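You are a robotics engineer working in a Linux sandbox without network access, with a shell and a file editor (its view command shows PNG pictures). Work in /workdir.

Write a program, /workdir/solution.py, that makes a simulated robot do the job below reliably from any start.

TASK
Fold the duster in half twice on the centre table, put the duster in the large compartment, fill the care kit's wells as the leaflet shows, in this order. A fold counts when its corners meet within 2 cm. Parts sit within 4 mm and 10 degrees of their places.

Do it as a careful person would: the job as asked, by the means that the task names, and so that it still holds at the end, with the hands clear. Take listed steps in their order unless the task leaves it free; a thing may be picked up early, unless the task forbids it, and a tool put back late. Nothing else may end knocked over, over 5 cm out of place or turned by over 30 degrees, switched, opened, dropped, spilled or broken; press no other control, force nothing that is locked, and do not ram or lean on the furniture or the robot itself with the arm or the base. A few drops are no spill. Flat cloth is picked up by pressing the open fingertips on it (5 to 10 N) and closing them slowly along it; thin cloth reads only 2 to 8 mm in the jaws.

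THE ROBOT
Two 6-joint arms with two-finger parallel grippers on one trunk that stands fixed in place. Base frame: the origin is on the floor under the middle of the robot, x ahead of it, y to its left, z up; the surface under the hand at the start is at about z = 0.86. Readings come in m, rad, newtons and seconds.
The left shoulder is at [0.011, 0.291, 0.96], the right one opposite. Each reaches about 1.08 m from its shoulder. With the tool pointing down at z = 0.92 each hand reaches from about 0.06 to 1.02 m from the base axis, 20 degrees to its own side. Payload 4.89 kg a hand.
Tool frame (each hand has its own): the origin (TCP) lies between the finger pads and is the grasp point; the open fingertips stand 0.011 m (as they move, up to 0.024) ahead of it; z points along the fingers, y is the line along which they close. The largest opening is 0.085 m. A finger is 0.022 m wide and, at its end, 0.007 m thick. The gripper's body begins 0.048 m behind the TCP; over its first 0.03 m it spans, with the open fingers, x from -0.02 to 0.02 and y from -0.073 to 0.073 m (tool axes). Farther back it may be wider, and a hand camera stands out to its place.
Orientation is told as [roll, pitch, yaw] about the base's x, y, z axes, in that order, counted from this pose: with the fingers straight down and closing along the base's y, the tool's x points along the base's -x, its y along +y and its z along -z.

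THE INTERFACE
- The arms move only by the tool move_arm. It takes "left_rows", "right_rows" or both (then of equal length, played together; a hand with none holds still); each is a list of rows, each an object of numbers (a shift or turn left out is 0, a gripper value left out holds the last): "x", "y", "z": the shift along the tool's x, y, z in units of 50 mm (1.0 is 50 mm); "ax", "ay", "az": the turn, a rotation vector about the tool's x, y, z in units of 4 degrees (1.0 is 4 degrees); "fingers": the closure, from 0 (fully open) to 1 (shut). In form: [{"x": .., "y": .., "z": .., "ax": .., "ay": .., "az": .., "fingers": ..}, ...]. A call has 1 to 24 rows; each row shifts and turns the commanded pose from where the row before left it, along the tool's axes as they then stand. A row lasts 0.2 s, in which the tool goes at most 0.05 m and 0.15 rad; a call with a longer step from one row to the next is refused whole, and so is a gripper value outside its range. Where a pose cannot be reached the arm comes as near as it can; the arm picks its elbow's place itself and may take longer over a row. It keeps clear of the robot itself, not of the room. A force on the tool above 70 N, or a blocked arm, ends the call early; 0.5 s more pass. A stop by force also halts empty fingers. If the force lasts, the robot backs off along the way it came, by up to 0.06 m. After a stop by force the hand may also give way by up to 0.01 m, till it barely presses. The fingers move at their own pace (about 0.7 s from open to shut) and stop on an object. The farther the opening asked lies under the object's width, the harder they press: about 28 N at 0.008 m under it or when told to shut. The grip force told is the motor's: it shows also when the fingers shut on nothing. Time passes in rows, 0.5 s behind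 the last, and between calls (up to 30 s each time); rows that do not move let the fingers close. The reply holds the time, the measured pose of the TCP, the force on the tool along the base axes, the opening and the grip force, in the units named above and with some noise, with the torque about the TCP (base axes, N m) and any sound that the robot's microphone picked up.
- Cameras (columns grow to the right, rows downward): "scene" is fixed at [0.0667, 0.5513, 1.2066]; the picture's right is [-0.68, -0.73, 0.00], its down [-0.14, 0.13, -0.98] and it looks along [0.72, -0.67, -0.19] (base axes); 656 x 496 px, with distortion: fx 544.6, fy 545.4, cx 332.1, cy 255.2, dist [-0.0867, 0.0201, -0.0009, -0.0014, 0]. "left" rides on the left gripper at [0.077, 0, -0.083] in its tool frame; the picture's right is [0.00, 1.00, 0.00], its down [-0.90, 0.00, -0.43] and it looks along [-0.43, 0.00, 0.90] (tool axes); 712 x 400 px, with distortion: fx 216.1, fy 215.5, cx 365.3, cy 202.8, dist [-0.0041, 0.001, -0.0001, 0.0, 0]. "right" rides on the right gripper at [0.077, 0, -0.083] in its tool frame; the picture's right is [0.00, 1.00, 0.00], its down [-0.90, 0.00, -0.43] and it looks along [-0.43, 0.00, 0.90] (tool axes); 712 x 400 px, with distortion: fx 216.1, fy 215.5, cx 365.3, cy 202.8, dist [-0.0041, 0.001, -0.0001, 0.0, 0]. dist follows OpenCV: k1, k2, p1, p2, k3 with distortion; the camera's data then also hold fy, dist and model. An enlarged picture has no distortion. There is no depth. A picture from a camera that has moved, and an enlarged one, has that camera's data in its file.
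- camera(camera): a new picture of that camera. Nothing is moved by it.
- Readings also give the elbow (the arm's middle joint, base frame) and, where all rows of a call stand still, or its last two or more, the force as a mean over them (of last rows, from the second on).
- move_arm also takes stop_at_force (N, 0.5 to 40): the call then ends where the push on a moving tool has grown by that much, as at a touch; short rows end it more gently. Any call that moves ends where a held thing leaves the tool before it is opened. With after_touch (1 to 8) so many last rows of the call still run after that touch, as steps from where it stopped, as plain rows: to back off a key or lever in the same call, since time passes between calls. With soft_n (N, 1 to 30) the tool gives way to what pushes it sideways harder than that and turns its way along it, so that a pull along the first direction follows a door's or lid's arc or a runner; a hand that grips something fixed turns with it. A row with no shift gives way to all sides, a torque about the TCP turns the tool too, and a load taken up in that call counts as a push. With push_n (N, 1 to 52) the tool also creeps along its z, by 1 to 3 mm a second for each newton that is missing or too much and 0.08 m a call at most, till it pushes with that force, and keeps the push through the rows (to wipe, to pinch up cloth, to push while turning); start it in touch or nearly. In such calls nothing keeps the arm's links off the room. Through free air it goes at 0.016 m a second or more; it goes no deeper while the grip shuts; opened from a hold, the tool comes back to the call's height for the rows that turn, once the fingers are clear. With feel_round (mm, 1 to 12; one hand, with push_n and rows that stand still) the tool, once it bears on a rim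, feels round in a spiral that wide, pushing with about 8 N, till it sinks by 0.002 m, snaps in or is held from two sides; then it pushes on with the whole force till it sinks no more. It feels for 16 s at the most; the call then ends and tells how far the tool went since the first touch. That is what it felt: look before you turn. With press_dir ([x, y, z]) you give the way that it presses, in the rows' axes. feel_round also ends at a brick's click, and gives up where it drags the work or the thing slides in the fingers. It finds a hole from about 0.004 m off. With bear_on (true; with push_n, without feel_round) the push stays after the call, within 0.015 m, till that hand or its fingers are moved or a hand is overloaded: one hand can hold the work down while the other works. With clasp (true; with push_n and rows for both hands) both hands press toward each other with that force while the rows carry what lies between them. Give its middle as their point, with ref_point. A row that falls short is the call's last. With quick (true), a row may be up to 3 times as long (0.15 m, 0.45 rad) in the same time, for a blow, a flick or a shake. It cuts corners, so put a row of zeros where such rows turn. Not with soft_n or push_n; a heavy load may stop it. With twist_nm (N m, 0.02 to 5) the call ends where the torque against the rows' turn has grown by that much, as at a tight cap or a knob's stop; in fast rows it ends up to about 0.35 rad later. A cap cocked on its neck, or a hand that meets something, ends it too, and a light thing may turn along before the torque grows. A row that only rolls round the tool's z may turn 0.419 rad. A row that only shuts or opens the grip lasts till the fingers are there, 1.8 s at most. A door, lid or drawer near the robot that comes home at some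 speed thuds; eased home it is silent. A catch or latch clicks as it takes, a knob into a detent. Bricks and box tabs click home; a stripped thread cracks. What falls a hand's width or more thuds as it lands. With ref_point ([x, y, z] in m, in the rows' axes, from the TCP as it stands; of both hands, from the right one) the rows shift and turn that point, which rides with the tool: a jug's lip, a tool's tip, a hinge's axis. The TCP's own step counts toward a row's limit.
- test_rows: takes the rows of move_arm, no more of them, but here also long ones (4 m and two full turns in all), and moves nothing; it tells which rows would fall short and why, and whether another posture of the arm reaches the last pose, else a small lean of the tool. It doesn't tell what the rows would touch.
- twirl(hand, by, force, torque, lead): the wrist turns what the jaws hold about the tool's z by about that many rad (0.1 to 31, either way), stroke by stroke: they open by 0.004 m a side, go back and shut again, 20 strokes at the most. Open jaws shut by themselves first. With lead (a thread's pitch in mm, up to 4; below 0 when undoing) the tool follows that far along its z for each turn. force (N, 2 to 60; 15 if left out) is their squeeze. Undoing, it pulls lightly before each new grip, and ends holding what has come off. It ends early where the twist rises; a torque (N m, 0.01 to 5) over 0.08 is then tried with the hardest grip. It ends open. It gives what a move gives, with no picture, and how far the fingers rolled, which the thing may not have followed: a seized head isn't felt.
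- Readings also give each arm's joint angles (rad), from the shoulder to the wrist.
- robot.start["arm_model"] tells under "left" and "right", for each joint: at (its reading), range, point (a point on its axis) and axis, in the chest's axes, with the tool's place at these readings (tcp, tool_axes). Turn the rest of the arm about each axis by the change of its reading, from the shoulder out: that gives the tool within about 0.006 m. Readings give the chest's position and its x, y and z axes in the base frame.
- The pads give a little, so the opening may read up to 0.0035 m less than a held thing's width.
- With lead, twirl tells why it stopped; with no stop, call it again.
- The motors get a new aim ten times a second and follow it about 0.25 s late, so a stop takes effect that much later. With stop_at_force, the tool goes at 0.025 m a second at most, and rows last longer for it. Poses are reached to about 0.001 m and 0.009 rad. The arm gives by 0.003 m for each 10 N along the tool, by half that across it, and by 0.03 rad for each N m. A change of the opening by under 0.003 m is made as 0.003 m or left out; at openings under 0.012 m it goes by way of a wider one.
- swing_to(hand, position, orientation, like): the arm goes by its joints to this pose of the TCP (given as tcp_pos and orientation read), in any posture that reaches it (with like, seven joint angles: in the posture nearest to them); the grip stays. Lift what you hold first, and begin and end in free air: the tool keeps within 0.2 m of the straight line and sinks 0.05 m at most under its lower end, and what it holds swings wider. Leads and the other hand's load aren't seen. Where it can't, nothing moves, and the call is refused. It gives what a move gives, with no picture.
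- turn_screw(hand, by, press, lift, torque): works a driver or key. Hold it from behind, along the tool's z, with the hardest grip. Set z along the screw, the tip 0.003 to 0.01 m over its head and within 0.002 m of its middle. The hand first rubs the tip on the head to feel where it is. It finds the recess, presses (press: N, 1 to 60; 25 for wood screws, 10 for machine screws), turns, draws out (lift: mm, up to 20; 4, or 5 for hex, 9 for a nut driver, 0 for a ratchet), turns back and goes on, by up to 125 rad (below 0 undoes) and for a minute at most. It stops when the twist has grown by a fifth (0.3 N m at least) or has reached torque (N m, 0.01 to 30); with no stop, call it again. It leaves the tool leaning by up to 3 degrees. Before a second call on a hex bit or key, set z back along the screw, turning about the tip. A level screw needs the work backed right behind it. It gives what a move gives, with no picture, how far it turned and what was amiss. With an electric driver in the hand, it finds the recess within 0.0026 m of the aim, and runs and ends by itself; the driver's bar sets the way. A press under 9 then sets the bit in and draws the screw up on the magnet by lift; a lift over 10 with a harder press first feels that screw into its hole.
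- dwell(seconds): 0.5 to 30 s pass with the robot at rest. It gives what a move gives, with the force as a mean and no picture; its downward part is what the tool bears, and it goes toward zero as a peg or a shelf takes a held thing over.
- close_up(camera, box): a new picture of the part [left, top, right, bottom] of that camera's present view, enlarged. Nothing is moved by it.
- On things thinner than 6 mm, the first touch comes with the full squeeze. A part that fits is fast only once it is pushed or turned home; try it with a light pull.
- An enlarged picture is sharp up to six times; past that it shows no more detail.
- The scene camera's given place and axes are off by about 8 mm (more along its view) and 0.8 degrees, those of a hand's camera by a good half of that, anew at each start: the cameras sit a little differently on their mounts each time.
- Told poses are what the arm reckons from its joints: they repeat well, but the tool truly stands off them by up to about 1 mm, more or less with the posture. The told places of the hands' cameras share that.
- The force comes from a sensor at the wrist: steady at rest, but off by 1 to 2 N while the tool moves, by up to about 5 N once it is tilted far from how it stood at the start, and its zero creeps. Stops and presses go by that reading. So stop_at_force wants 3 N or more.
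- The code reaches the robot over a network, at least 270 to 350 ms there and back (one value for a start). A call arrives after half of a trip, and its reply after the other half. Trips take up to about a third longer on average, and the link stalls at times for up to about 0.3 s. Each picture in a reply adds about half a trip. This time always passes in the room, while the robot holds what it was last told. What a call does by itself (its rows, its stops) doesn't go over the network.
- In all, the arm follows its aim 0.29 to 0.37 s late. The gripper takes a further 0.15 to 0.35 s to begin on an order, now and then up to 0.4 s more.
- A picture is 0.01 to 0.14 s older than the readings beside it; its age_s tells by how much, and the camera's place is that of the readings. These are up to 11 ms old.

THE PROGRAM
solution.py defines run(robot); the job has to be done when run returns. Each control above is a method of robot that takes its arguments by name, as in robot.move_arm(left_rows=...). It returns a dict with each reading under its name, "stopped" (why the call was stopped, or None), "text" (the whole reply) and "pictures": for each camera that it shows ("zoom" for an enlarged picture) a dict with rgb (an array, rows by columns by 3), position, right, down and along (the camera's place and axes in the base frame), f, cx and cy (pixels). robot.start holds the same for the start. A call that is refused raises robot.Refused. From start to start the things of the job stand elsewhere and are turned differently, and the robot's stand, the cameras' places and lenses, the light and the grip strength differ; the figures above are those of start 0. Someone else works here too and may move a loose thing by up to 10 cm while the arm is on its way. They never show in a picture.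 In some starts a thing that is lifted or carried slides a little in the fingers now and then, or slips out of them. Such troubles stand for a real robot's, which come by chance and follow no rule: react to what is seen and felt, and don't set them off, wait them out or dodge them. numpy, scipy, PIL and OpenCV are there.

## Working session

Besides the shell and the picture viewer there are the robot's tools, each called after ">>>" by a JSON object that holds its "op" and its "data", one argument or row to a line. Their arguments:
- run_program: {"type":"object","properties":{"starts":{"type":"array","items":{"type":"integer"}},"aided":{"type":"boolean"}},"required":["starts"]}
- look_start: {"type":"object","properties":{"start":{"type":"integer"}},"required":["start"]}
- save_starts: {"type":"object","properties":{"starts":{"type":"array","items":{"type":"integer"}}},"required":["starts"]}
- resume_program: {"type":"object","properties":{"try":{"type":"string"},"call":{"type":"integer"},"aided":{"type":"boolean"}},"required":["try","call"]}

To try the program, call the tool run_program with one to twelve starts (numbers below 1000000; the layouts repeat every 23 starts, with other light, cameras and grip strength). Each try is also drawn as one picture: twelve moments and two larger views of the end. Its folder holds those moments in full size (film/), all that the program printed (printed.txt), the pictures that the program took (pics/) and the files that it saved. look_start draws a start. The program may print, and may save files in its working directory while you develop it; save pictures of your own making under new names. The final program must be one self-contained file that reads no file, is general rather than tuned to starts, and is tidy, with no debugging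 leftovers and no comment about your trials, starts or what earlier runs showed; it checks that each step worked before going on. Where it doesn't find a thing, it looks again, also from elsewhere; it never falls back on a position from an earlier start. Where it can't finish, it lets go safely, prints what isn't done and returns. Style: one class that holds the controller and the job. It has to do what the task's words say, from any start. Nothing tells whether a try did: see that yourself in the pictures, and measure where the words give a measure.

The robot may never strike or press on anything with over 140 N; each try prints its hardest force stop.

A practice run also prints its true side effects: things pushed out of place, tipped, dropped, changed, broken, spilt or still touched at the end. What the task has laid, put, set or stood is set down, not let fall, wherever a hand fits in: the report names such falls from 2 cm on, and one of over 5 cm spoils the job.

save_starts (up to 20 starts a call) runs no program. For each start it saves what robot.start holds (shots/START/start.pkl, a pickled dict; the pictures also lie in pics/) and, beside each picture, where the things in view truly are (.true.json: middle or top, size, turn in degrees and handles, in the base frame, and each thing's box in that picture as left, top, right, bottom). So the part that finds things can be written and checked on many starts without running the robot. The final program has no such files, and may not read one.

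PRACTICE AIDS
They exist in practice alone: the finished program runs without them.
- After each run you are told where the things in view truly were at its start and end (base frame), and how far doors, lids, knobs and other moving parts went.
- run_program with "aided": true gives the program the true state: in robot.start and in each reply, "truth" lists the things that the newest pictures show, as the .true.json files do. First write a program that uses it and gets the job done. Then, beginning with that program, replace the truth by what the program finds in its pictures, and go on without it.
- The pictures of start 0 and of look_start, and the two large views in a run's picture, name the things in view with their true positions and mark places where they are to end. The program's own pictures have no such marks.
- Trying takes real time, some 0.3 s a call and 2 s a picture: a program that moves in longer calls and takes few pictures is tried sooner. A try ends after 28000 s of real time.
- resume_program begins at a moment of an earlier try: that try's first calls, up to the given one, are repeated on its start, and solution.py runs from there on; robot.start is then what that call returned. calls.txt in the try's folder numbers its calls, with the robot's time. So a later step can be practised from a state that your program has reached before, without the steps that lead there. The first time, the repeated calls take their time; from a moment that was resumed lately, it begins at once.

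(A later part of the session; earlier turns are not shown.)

View /workdir/v/a.png

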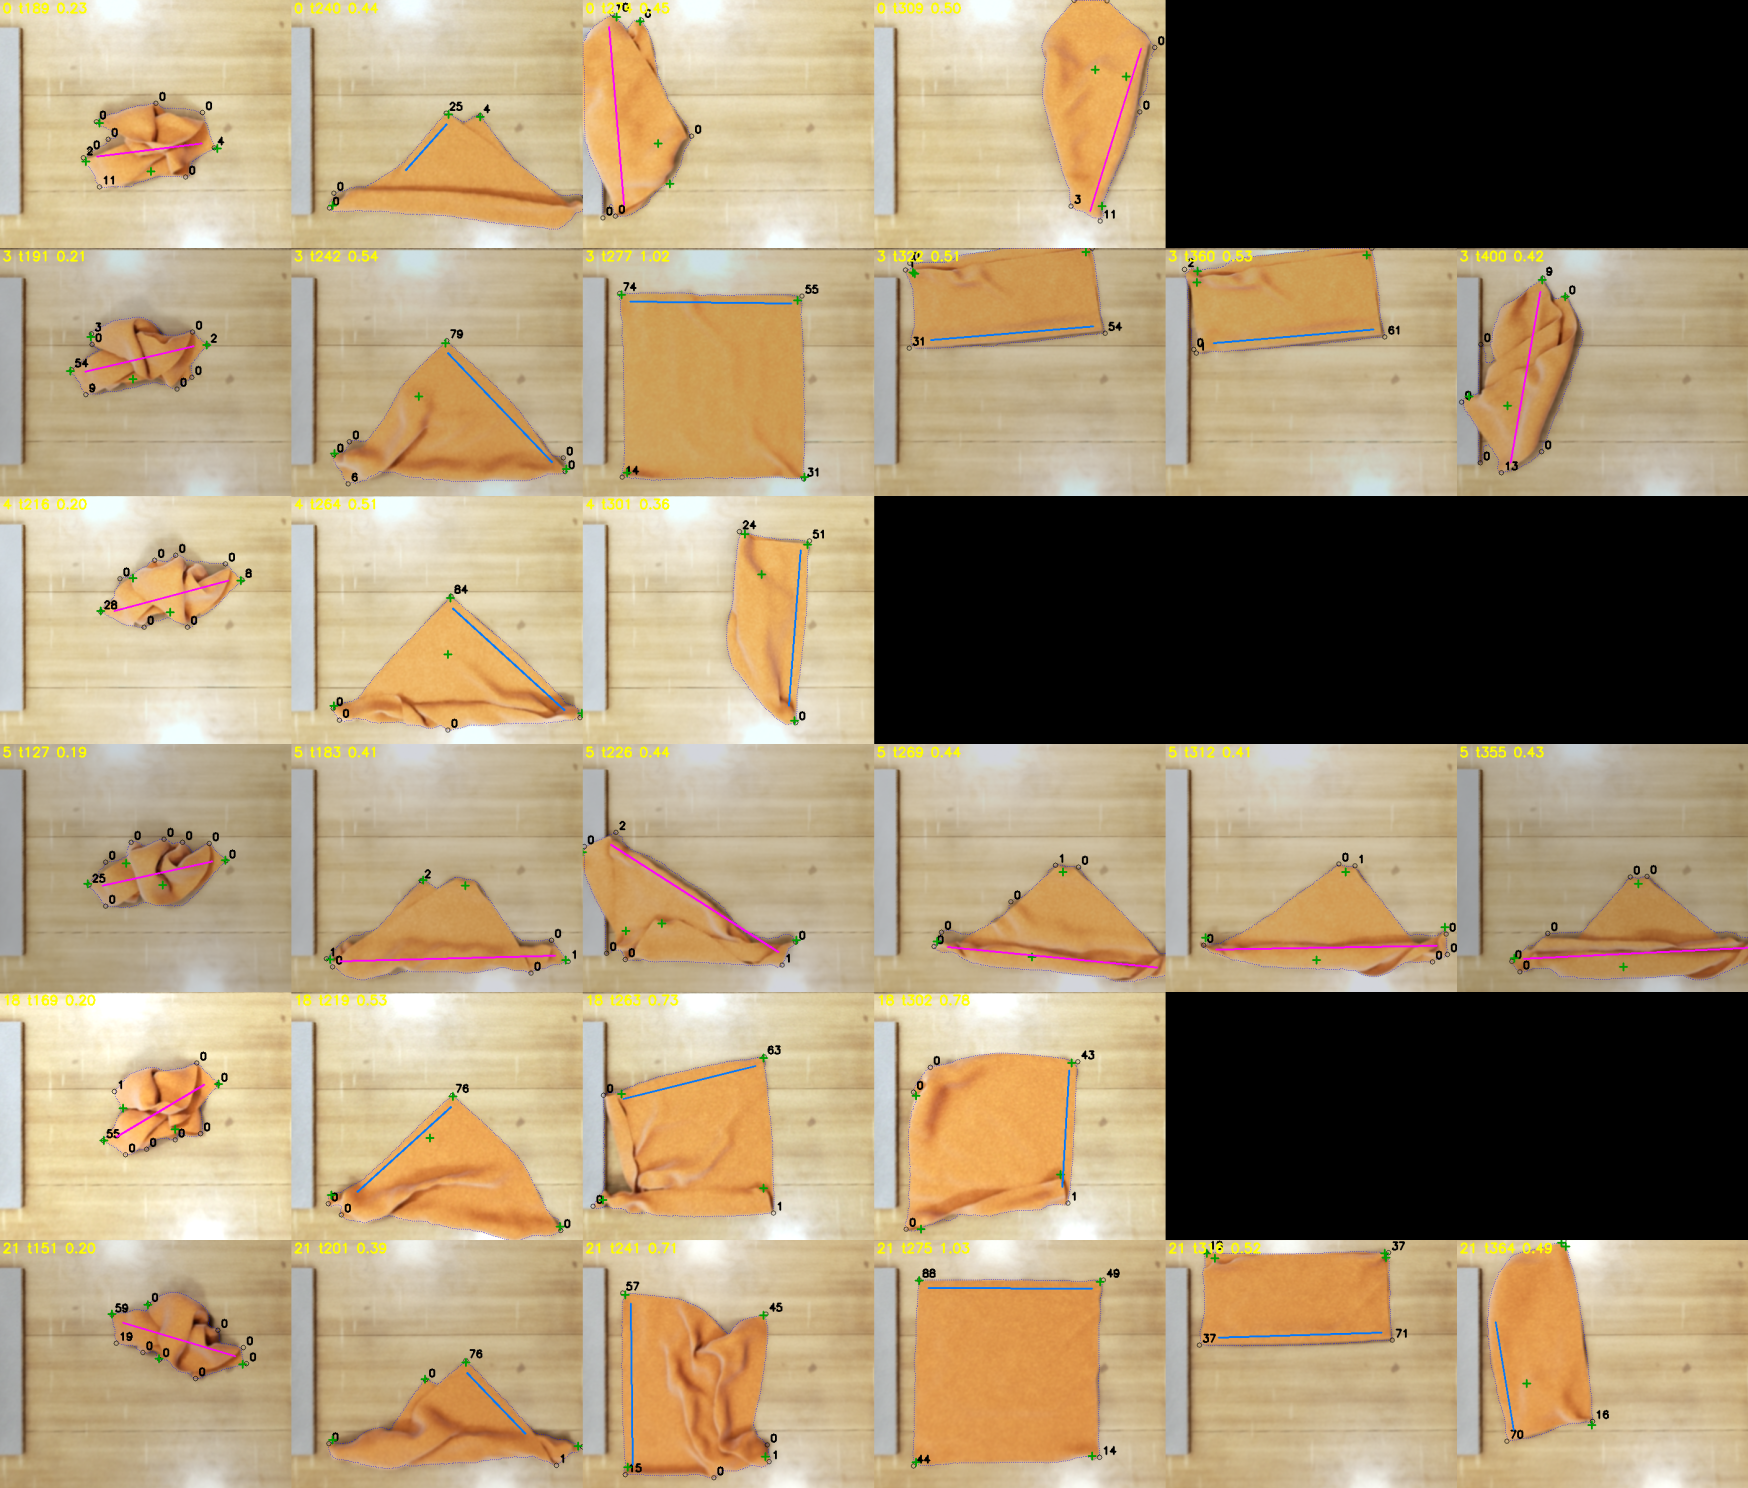

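```bash
cd /workdir; ls; ls src; wc -l src/*
```

```text
base.py
cl.py
cv.py
ds.py
e1.py
e2.py
e3.py
e4.py
e5.py
e6.py
e7.py
e8.py
e9.py
ed.py
fake.py
mk.sh
mont.py
pics
pl.py
rp.py
runs
shots
solution.py
src
src_v1
start0
t1.py
t2.py
t3.py
t4.py
t5.py
t6.py
t7.py
t8.py
tmp
tr.py
v
w1.py
w2.py
w2h.py
w3.py
w4.py
00_head.py
10_util.py
15_cloth.py
20_motion.py
30_camera.py
40_parts.py
50_duster.py
dbg.py
    75 src/00_head.py
   167 src/10_util.py
    65 src/15_cloth.py
   259 src/20_motion.py
   433 src/30_camera.py
   328 src/40_parts.py
   358 src/50_duster.py
    48 src/dbg.py
  1733 total
```

```bash
cd /workdir; cat src/50_duster.py
```

```text
    # ---- seeing the duster ----

    def find_work_area(self):
        """Finds the bare table to the left of the board: from the table's edge, and up to the green tape dispenser."""
        near, far, _, left = self.board
        view = self.look("left", placed(self.bench, vec(near + 0.08, left + 0.25, TABLE)), 0.5, vec(0.26, 0.42, 0))
        cells = grid((near - 0.14, far + 0.1, left + 0.03, left + 0.7), 0.002, TABLE)
        pixels = project(view, placed(self.bench, cells))
        rise = np.median(np.diff(sample(view["tones"][..., 1], pixels[:70, :200]), axis=0), 1)
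        edge = cells[np.argmax(rise) + 1, 0, 0] if rise.max() > 0.03 else near
        green = ndimage.binary_opening(sample(likeness(view, "green"), pixels) > 0.5, iterations=4) & (cells[..., 1] > left + 0.25)
        x, y, _ = cells[green].min(0) if green.any() else cells[-1, -1]
        self.fixtures["dispenser"] = [box_on(self.bench, (x - 0.005, x + 0.5, y - 0.005, y + 0.5), TABLE, TABLE + 0.21)]
        self.fixtures["beside the dispenser"] = [box_on(self.bench, (edge, x + 0.5, y + 0.15, y + 0.5), TABLE, TABLE + 0.3)]
        self.zone = edge, far + 0.09, left, min(y, left + 0.5)

    def adjust_left_camera(self):
        """Finds, with the case's wells, how the left hand's camera is mounted."""
        views = [self.look("left", self.plate_middle(), distance, vec(0.11, 0.07, 0), turn(yaw * UP) @ TOOL_DOWN)
                 for yaw, distance in ((-1.9, 0.27), (-0.6, 0.33), (0.9, 0.27))]
        values, fit = self.fit_case(views, self.case, np.zeros(6), (0.008, 0.003, 0.001, 0.001), play=0.001)
        log("left mount", fit, values[3:] * 1000, (values[:3] - self.case) * 1000)
        if fit > 0.5:
            self.mount["left"] = values[3:]
        self.balance(self.developed(self.picture("left")))

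    def duster_in(self, view, area, height=TABLE + 0.002):
        """The duster's outline within an area of the board's frame: its border, its corners and its size."""
        cells = placed(self.bench, grid(area, 0.001, height))
        pixels = project(view, cells)
        shown = sample(self.unhidden(view), pixels) > 0.99
        if height < BOARD + 0.005:
            shown &= ~inside(in_frame(self.case, cells), CASE_AREA, 0.02)
        colours = sample(view["colours"], pixels)
        mask = cloth_mask(colours @ np.float32([1, -1.35, 0.35]), shown) if shown.mean() > 0.1 else None
        if mask is None or mask.sum() < 1500:
            return None
        border = cells[0, 0] + 0.001 * border_of(mask) @ turn(self.bench[2] * UP).T
        shade = np.log(cv2.GaussianBlur(colours[..., 1], (0, 0), 1.5) + 0.1)
        ripple = np.abs(shade - cv2.GaussianBlur(shade * mask, (0, 0), 8) / (cv2.GaussianBlur(1.0 * mask, (0, 0), 8) + 1e-6))
        core, hidden = ndimage.binary_erosion(mask, iterations=5), ~ndimage.binary_erosion(shown, iterations=3)
        corners = corners_of(border)
        for corner in corners:
            apart = np.linalg.norm(cells - corner["point"], axis=-1)
            corner["ripple"] = np.percentile(np.append(ripple[core & (apart < 0.045)], 0), 95)
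            corner["mark"] = corner["square"] * np.exp(-(corner["ripple"] / 0.12) ** 2) * (apart[hidden].min() > 0.006)
        return {"border": border, "corners": corners, "area": mask.sum() * 1e-6, "middle": cells[mask].mean(0),
                "mask": mask, "colours": colours, "cells": cells}

    def see_duster(self):
        """Looks at the work area from above, with the right hand out of the way."""
        near, far, right, left = self.zone
        for aside in (0.0, -0.15, 0.15):
            area = near + 0.002, far, right - 0.04 + min(aside, 0), left + max(aside, 0)
            middle = placed(self.bench, vec((near + far) / 2 - 0.02, (right + left) / 2 + aside, TABLE))
            self.travel({"right": self.rest_pose("right")} | {"left": self.viewpoint("left", middle, 0.48, alone=True)}, FULL_OPENING)
            self.call("dwell", seconds=0.5)
            duster = self.duster_in(self.close_up("left", middle + vec(0.21, 0.27, 0) * CORNERS), area)
            if duster:
                return duster
        raise Trouble("the duster was not found")

    @staticmethod
    def edge_holds(duster):
        """Pairs of places to pinch on one hem, at a corner and as far from it as the hem can be followed; best first."""
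        border, holds = duster["border"], []
        for corner, way in itertools.product(duster["corners"], (-1, 1)):
            count, end = straight_run(border, corner["index"], way), None
            for other in duster["corners"]:
                steps = way * (other["index"] - corner["index"]) % len(border)
                apart = np.linalg.norm(other["point"] - corner["point"])
                if other["mark"] > 0.3 and 0.9 * DUSTER < 0.001 * steps < 1.1 * DUSTER and 0.75 * DUSTER < apart < 1.06 * DUSTER:
                    count, end = steps, other
            if count > 115 and corner["mark"] > 0.1:
                hem = stretch_of(border, corner["index"], corner["index"] + way * count)
                inward = way * np.cross(UP, unit(hem[-1] - hem[0]))
                first = corner["point"] + BESIDE * corner["sides"][way] + WITHIN * corner["sides"][-way]
                last = (end["point"] + BESIDE * end["sides"][-way] + WITHIN * end["sides"][way] if end
                        else hem[-28] + WITHIN * inward)
                worth = 0.001 * count * (corner["mark"] + (end["mark"] if end else 0.0)) ** 0.5
                holds.append({"points": np.array([first, last]), "inward": inward, "whole": end is not None, "worth": worth})
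        return sorted(holds, key=lambda hold: -hold["worth"])

    def tip_holds(self, duster):
        """Pairs of places to pinch at tips of the outline that lie far apart; best first."""
        tips = [corner["point"] + 0.022 * corner["inward"] for corner in duster["corners"]]
        marks = [corner["mark"] for corner in duster["corners"]]
        holds = [{"points": np.array([tips[a], tips[b]]), "inward": None, "whole": False,
                  "worth": 0.15 * min(np.linalg.norm(tips[a] - tips[b]), 0.25) * (1 + 0.3 * marks[a] + 0.3 * marks[b])}
                 for a, b in itertools.combinations(range(len(tips)), 2)]
        return sorted(holds, key=lambda hold: -hold["worth"])

    # ---- handling the duster ----

    def leant_options(self, hand, tip, camera_side, opening):
        """Poses that put the fingers' lowest point at a tip and are in reach and clear, and the cost of their lean."""
        axes, lean = self.leanings(tool_axes(-UP, np.cross(camera_side, UP)), 0.8)
        points = tip - tip_ahead(opening) * axes[..., 2]
        points[:, 2] = tip[2] - (axes[:, 2] @ self.finger_balls(opening)[:, :3].T).min(1)
        good = self.reachable(hand, points, axes)
        if good.any():
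            centres, radii = self.balls(hand, points[good], axes[good], opening, fingers=False)
            good[good] = (self.distance(centres) - radii).min(-1) > 0.01
        return points[good], axes[good], (lean ** 2 + 60 * opening * axes[:, 2, 1] ** 2)[good]

    def both(self, tips, facing, opening=0.0):
        """The least leant poses for the hands at two tips, with the cameras facing along their line, and the cost."""
        line = unit(at_height(tips[1] - tips[0], 0))
        right, left = (self.leant_options(hand, tip, way * line, opening) for hand, tip, way in zip(HANDS, tips, facing))
        cost = np.add.outer(right[2], left[2])
        order = np.argsort(cost, axis=None)
        for chunk in (order[:8], order[8:100], order[100:600]):
            a, b = np.unravel_index(chunk, cost.shape) if len(chunk) else ((), ())
            apart = self.arms_apart((right[0][a], right[1][a]), (left[0][b], left[1][b]), opening) > 0.012 if len(chunk) else [False]
            if np.any(apart):
                a, b = a[np.argmax(apart)], b[np.argmax(apart)]
                return {"right": (right[0][a], right[1][a]), "left": (left[0][b], left[1][b])}, cost[a, b]
        return None, np.inf

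    def course_cost(self, stations, facing, opening, limit):
        """The cost of pinching at the first pair of tips and going through the others without a wrist unwinding."""
        total, before = 0.0, None
        for index, tips in enumerate(stations):
            poses, cost = self.both(tips, facing, 0.0 if index else opening)
            total += cost * (1 if index else 3)
            if total >= limit:
                return np.inf
            rolls = vec(*[self.skeleton(hand, poses[hand][0][None], poses[hand][1][None])["roll"][0] for hand in HANDS])
            if index and np.abs(rolls - before).max() > np.pi:
                return np.inf
            before = rolls
        return total

    def best_course(self, hold, courses, opening):
        """Shares a hold's points out to the hands, and picks one of the courses for them and the cameras' facing."""
        best = {"cost": np.inf}
        for points in (hold["points"], hold["points"][::-1]):
            for course in courses(points):
                for facing in ((1, -1), (-1, -1), (1, 1), (-1, 1)):
                    cost = course["cost"] + self.course_cost([points, *course["stations"]], facing, opening, best["cost"] - course["cost"])
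                    if cost < best["cost"]:
                        best = {**course, "cost": cost, "points": points, "facing": facing, "opening": opening}
        return best if best["cost"] < np.inf else None

    def lead(self, plan, stations, step=0.03, opening=None, spread=0.0):
        """Takes both hands through pairs of tips."""
        ways = [self.both(tips, plan["facing"], spread)[0] for tips in stations]
        if None in ways:
            raise Trouble("the duster is out of the hands' reach")
        stop = self.move(ways, step, opening)
        if stop and "left the tool" not in stop:
            raise Trouble("the arms were stopped: " + stop)
        return stop

    def tips(self):
        return np.array([point + tip_ahead(0) * axes[:, 2] for point, axes in map(self.pose, HANDS)])

    def pinching(self):
        return np.array([self.width(hand) > 0.0013 for hand in HANDS])

    def hover_over(self, plan, height):
        poses, _ = self.both(plan["points"] + height * UP, plan["facing"], plan["opening"])
        if poses is None:
            raise Trouble("the duster is out of the hands' reach")
        self.travel(poses, plan["opening"])

    def pinch(self, plan):
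        """Presses the open fingertips on the cloth, closes them slowly and lifts a little; tells which hands hold it."""
        self.lead(plan, [plan["points"] + 0.007 * UP], 0.02, spread=plan["opening"])
        self.stay(HANDS, 5, push_n=7)
        self.note("pressed")
        self.stay(HANDS, 7, np.linspace(plan["opening"], 0, 8)[1:], push_n=7)
        self.note("shut")
        self.shift(HANDS, 0.03 * UP, step=0.01)
        self.note("lifted")
        return self.pinching()

    def release(self, opening=0.03, rise=0.07):
        self.stay(HANDS, 4, np.linspace(0.012, opening, 4))
        self.note("opened")
        self.move([{hand: self.within_reach(hand, point + rise * UP, axes) for hand, (point, axes) in self.aim.items()}], 0.02)

    def tauten(self):
        """Draws the left hand away from the right till the cloth between them is straight; returns their distance."""
        tips = self.tips()
        line, span = unit(tips[1] - tips[0]), np.linalg.norm(tips[1] - tips[0])
        if span < 0.36 and self.shift(["left"], (0.365 - span) * line, step=0.004, stop_at_force=3):
            self.note("taut")
            return np.linalg.norm(np.diff(self.tips(), axis=0)) - 0.012
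        return max(span, 0.365)

    def spreading_stations(self, span, aside=0.0):
        near, _, right, left = self.zone
        y = right + 0.045 + aside
        return [placed(self.bench, np.array([(near + s, y, TABLE + h), (near + s, min(y + span, left - 0.05), TABLE + h)]))
                for s, h in ((-0.04, 0.37), (0.11, 0.23), (0.27, 0.1), (0.33, 0.025), (0.3, 0.025), (0.27, 0.04))]

    def spread(self, holds):
        """Lifts the duster by the first of the holds that the hands can take, and drags it out over the table."""
        def courses(points):
            return [{"stations": self.spreading_stations(np.linalg.norm(points[1] - points[0]))[0:3:2], "cost": 0.0}]

        options = []
        for hold in holds:
            if options and hold["worth"] < max(option[0] for option in options):
                break
            plan = self.best_course(hold, courses, PINCH_OPENING)
            if plan:
                options.append((hold["worth"] / (1 + 0.25 * plan["cost"]), hold, plan))
        if not options:
            raise Trouble("the duster lies out of the hands' reach")
        _, hold, plan = max(options, key=lambda option: option[0])
        log("SPREAD", "tips" if hold["inward"] is None else "edge", hold["whole"], hold["worth"], plan["cost"], plan["facing"], self.cloth_err(plan["points"]))
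        self.hover_over(plan, 0.08)
        held = self.pinch(plan)
        if not held.any():
            return self.release()
        span = np.linalg.norm(plan["points"][1] - plan["points"][0])
        stations = self.spreading_stations(span)
        self.lead(plan, stations[:1], 0.035)
        self.note("hang")
        if hold["inward"] is None and self.pinching().all():
            stations = self.spreading_stations(self.tauten())
        end = next((tips for tips in stations[3:] if self.both(tips, plan["facing"])[0]), stations[2])
        if self.lead(plan, [*stations[:3], end], 0.025):
            self.lead(plan, [stations[2], end], 0.025)
        self.note("laid")
        self.release()

    def folding_courses(self, hold, points):
        """Ways to lay the duster for a fold, in several directions, each as near to the right arm as there is room."""
        near, _, right, _ = self.zone
        span, held = np.linalg.norm(points[1] - points[0]), unit(points[1] - points[0])
        side = np.sign(hold["inward"] @ np.cross(held, UP))
        for angle in np.radians([90, 70, 110, 45, 135, 20, 0]):
            line = heading(angle)
            away = side * np.cross(line, UP)
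            floor = np.array([s * away + t * line for s in (-0.045, 0.2) for t in (-0.025, span + 0.025)])
            origin = vec(near + 0.005, right + 0.02, TABLE) - floor.min(0)
            stations = [placed(self.bench, origin + s * away + h * UP + np.outer([0, span], line)) for s, h in FOLD_PATH]
            yield {"stations": [stations[0], stations[1], stations[-1]], "path": stations, "away": away @ turn(self.bench[2] * UP).T,
                   "cost": 0.1 * abs(angle - np.pi / 2)}

    def corner_near(self, hand, place, sides):
        """The duster's corner near a place, with sides that run about as given, as one hand's camera shows it; or None."""
        view = self.close_up(hand, place + vec(0.07, 0.07, 0) * CORNERS)
        x, y, _ = in_frame(self.bench, place)
        duster = self.duster_in(view, widened((x, x, y, y), 0.095))
        corners = [corner for corner in (duster["corners"] if duster else ())
                   if corner["inward"] @ unit(sum(sides)) > 0.85 and np.linalg.norm(corner["point"] - place) < 0.055]
        corner = max(corners, key=lambda corner: corner["mark"], default=None)
        log("corner", hand, corner and (round(corner["mark"], 2), round(corner["square"], 2)), corner and self.cloth_err(np.array([corner["point"]] * 2)), corner and (corner["point"] - place) * 1000)
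        return corner

    def fold(self, holds, layers):
        """Lifts the duster by one hem, lays half of it down and brings the hem back onto the corners that trail."""
        plans = [self.best_course(hold, lambda points: self.folding_courses(hold, points), PINCH_OPENING + 0.007 * (layers - 1))
                 for hold in holds]
        if not any(plans):
            return None
        plan = min(filter(None, plans), key=lambda plan: plan["cost"])
        path, away = plan["path"], plan["away"]
        log("FOLD", layers, plan["cost"], plan["facing"], "away", away, self.cloth_err(plan["points"]))
        self.hover_over(plan, 0.05)
        if not self.pinch(plan).all():
            self.release()
            return None
        line = unit(path[0][1] - path[0][0])
        stop = self.lead(plan, path[:1], 0.035)
        self.note("hang")
        stop = stop or self.lead(plan, path[1:4], 0.02)
        self.note("look")
        places = path[-1] - FOLD_PATH[-1][0] * away + np.outer([-BESIDE, BESIDE], line)
        corners = [self.corner_near(hand, at_height(place, TABLE), (away, way * line)) for hand, place, way in zip(HANDS, places, (1, -1))]
        if stop or None in corners:
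            self.lead(plan, [path[2], path[1], path[1] + 0.05 * away - 0.06 * UP], 0.025)
            self.release()
            return None
        hem = corners[1]["point"] - corners[0]["point"]
        line, middle = unit(hem), at_height(corners[0]["point"] + hem / 2, TABLE)
        away = np.cross(line, UP) * np.sign(np.cross(line, UP) @ away)
        ends = middle + np.outer([-0.5, 0.5], line) * np.linalg.norm(path[0][1] - path[0][0])
        self.aim = {hand: self.pose(hand) for hand in HANDS}
        self.lead(plan, [ends + s * away + h * UP for s, h in FOLD_PATH[4:]], 0.012)
        self.note("down")
        self.release()
        self.note("left")
        return away

    @staticmethod
    def rectangle(duster):
        """The smallest rectangle round the duster: its middle, the ways along and across it, its length and its width."""
        (x, y), sizes, angle = cv2.minAreaRect(np.float32(1000 * duster["border"][:, :2]))
        along = heading(np.radians(angle + 90 * (sizes[1] > sizes[0])))
        return vec(x / 1000, y / 1000, TABLE), along, np.cross(UP, along), max(sizes) / 1000, min(sizes) / 1000

    def side_hold(self, duster, outward, within):
        """The hold at the ends of that side of the folded duster which faces most nearly in a direction."""
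        middle, along, across, length, width = self.rectangle(duster)
        out, depth, span = max([(way * along, length, width) for way in (-1, 1)] + [(way * across, width, length) for way in (-1, 1)],
                               key=lambda side: side[0] @ outward)
        points = middle + (depth / 2 - within) * out + np.outer([-1, 1], np.cross(UP, out)) * (span / 2 - BESIDE)
        return {"points": points, "inward": -out}

    def stowing_courses(self, hold, points):
        """Ways to drag the folded duster into the compartment."""
        span, held = np.linalg.norm(points[1] - points[0]), unit(points[1] - points[0])
        side = np.sign(hold["inward"] @ np.cross(held, UP))
        near, far, right, left = COMPARTMENT_AREA
        for angle, aside in itertools.product(np.radians([90, 0, 180]), (0.0, 0.012)):
            line = heading(angle)
            away = side * np.cross(line, UP)
            middle = vec((near + far) / 2 - aside, (right + left) / 2 + aside, CASE_FLOOR)
            path = [placed(self.case, middle + s * away + h * UP + np.outer([-0.5, 0.5], span * line)) for s, h in STOW_PATH]
            yield {"stations": [path[1], path[-1]], "path": path, "cost": 10 * aside}

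    def stow(self, duster, crease):
        hold = self.side_hold(duster, crease, 0.02)
        plan = self.best_course(hold, lambda points: self.stowing_courses(hold, points), 0.052)
        if plan is None:
            raise Trouble("the hands cannot take the duster to the compartment")
        log("STOW", plan["cost"], plan["facing"], self.cloth_err(plan["points"]))
        self.hover_over(plan, 0.05)
        self.pinch(plan)
        self.lead(plan, [plan["points"] + 0.19 * UP, plan["path"][0]], 0.025)
        self.note("over")
        self.picture("left")
        self.lead(plan, plan["path"][1:], 0.012)
        self.note("down")
        self.release()
        self.note("left")

    def clear_work_area(self):
        """Stands the parts that are on the duster's side of the board somewhere else."""
        for name in PARTS:
            for _ in range(4):
                if name in self.parts and in_frame(self.bench, self.middle(name))[1] > self.board[3] - 0.065:
                    self.move_part(name, False)

    def fold_duster(self):
        folds, crease = 0, None
        for _ in range(12):
            duster = self.see_duster()
            middle, along, _, length, width = self.rectangle(duster)
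            self.note("SEEN %d %.2f %.3f %.3f" % (folds, duster["area"] / DUSTER ** 2, length, width))
            holds = self.edge_holds(duster) if duster["area"] > 0.33 * DUSTER ** 2 else []
            whole = [hold for hold in holds if hold["whole"] and hold["worth"] > 0.27]
            if folds == 2:
                return duster, crease
            if folds == 1:
                crease = self.fold([self.side_hold(duster, way * along, WITHIN + 0.003) for way in (-1, 1)], 2)
                folds = 0 if crease is None else 2
            elif whole and duster["area"] > 0.7 * DUSTER ** 2:
                folds = 0 if self.fold(whole[:4], 1) is None else 1
            else:
                self.spread(sorted(holds + self.tip_holds(duster), key=lambda hold: -hold["worth"]))
        raise Trouble("the duster could not be folded")
```

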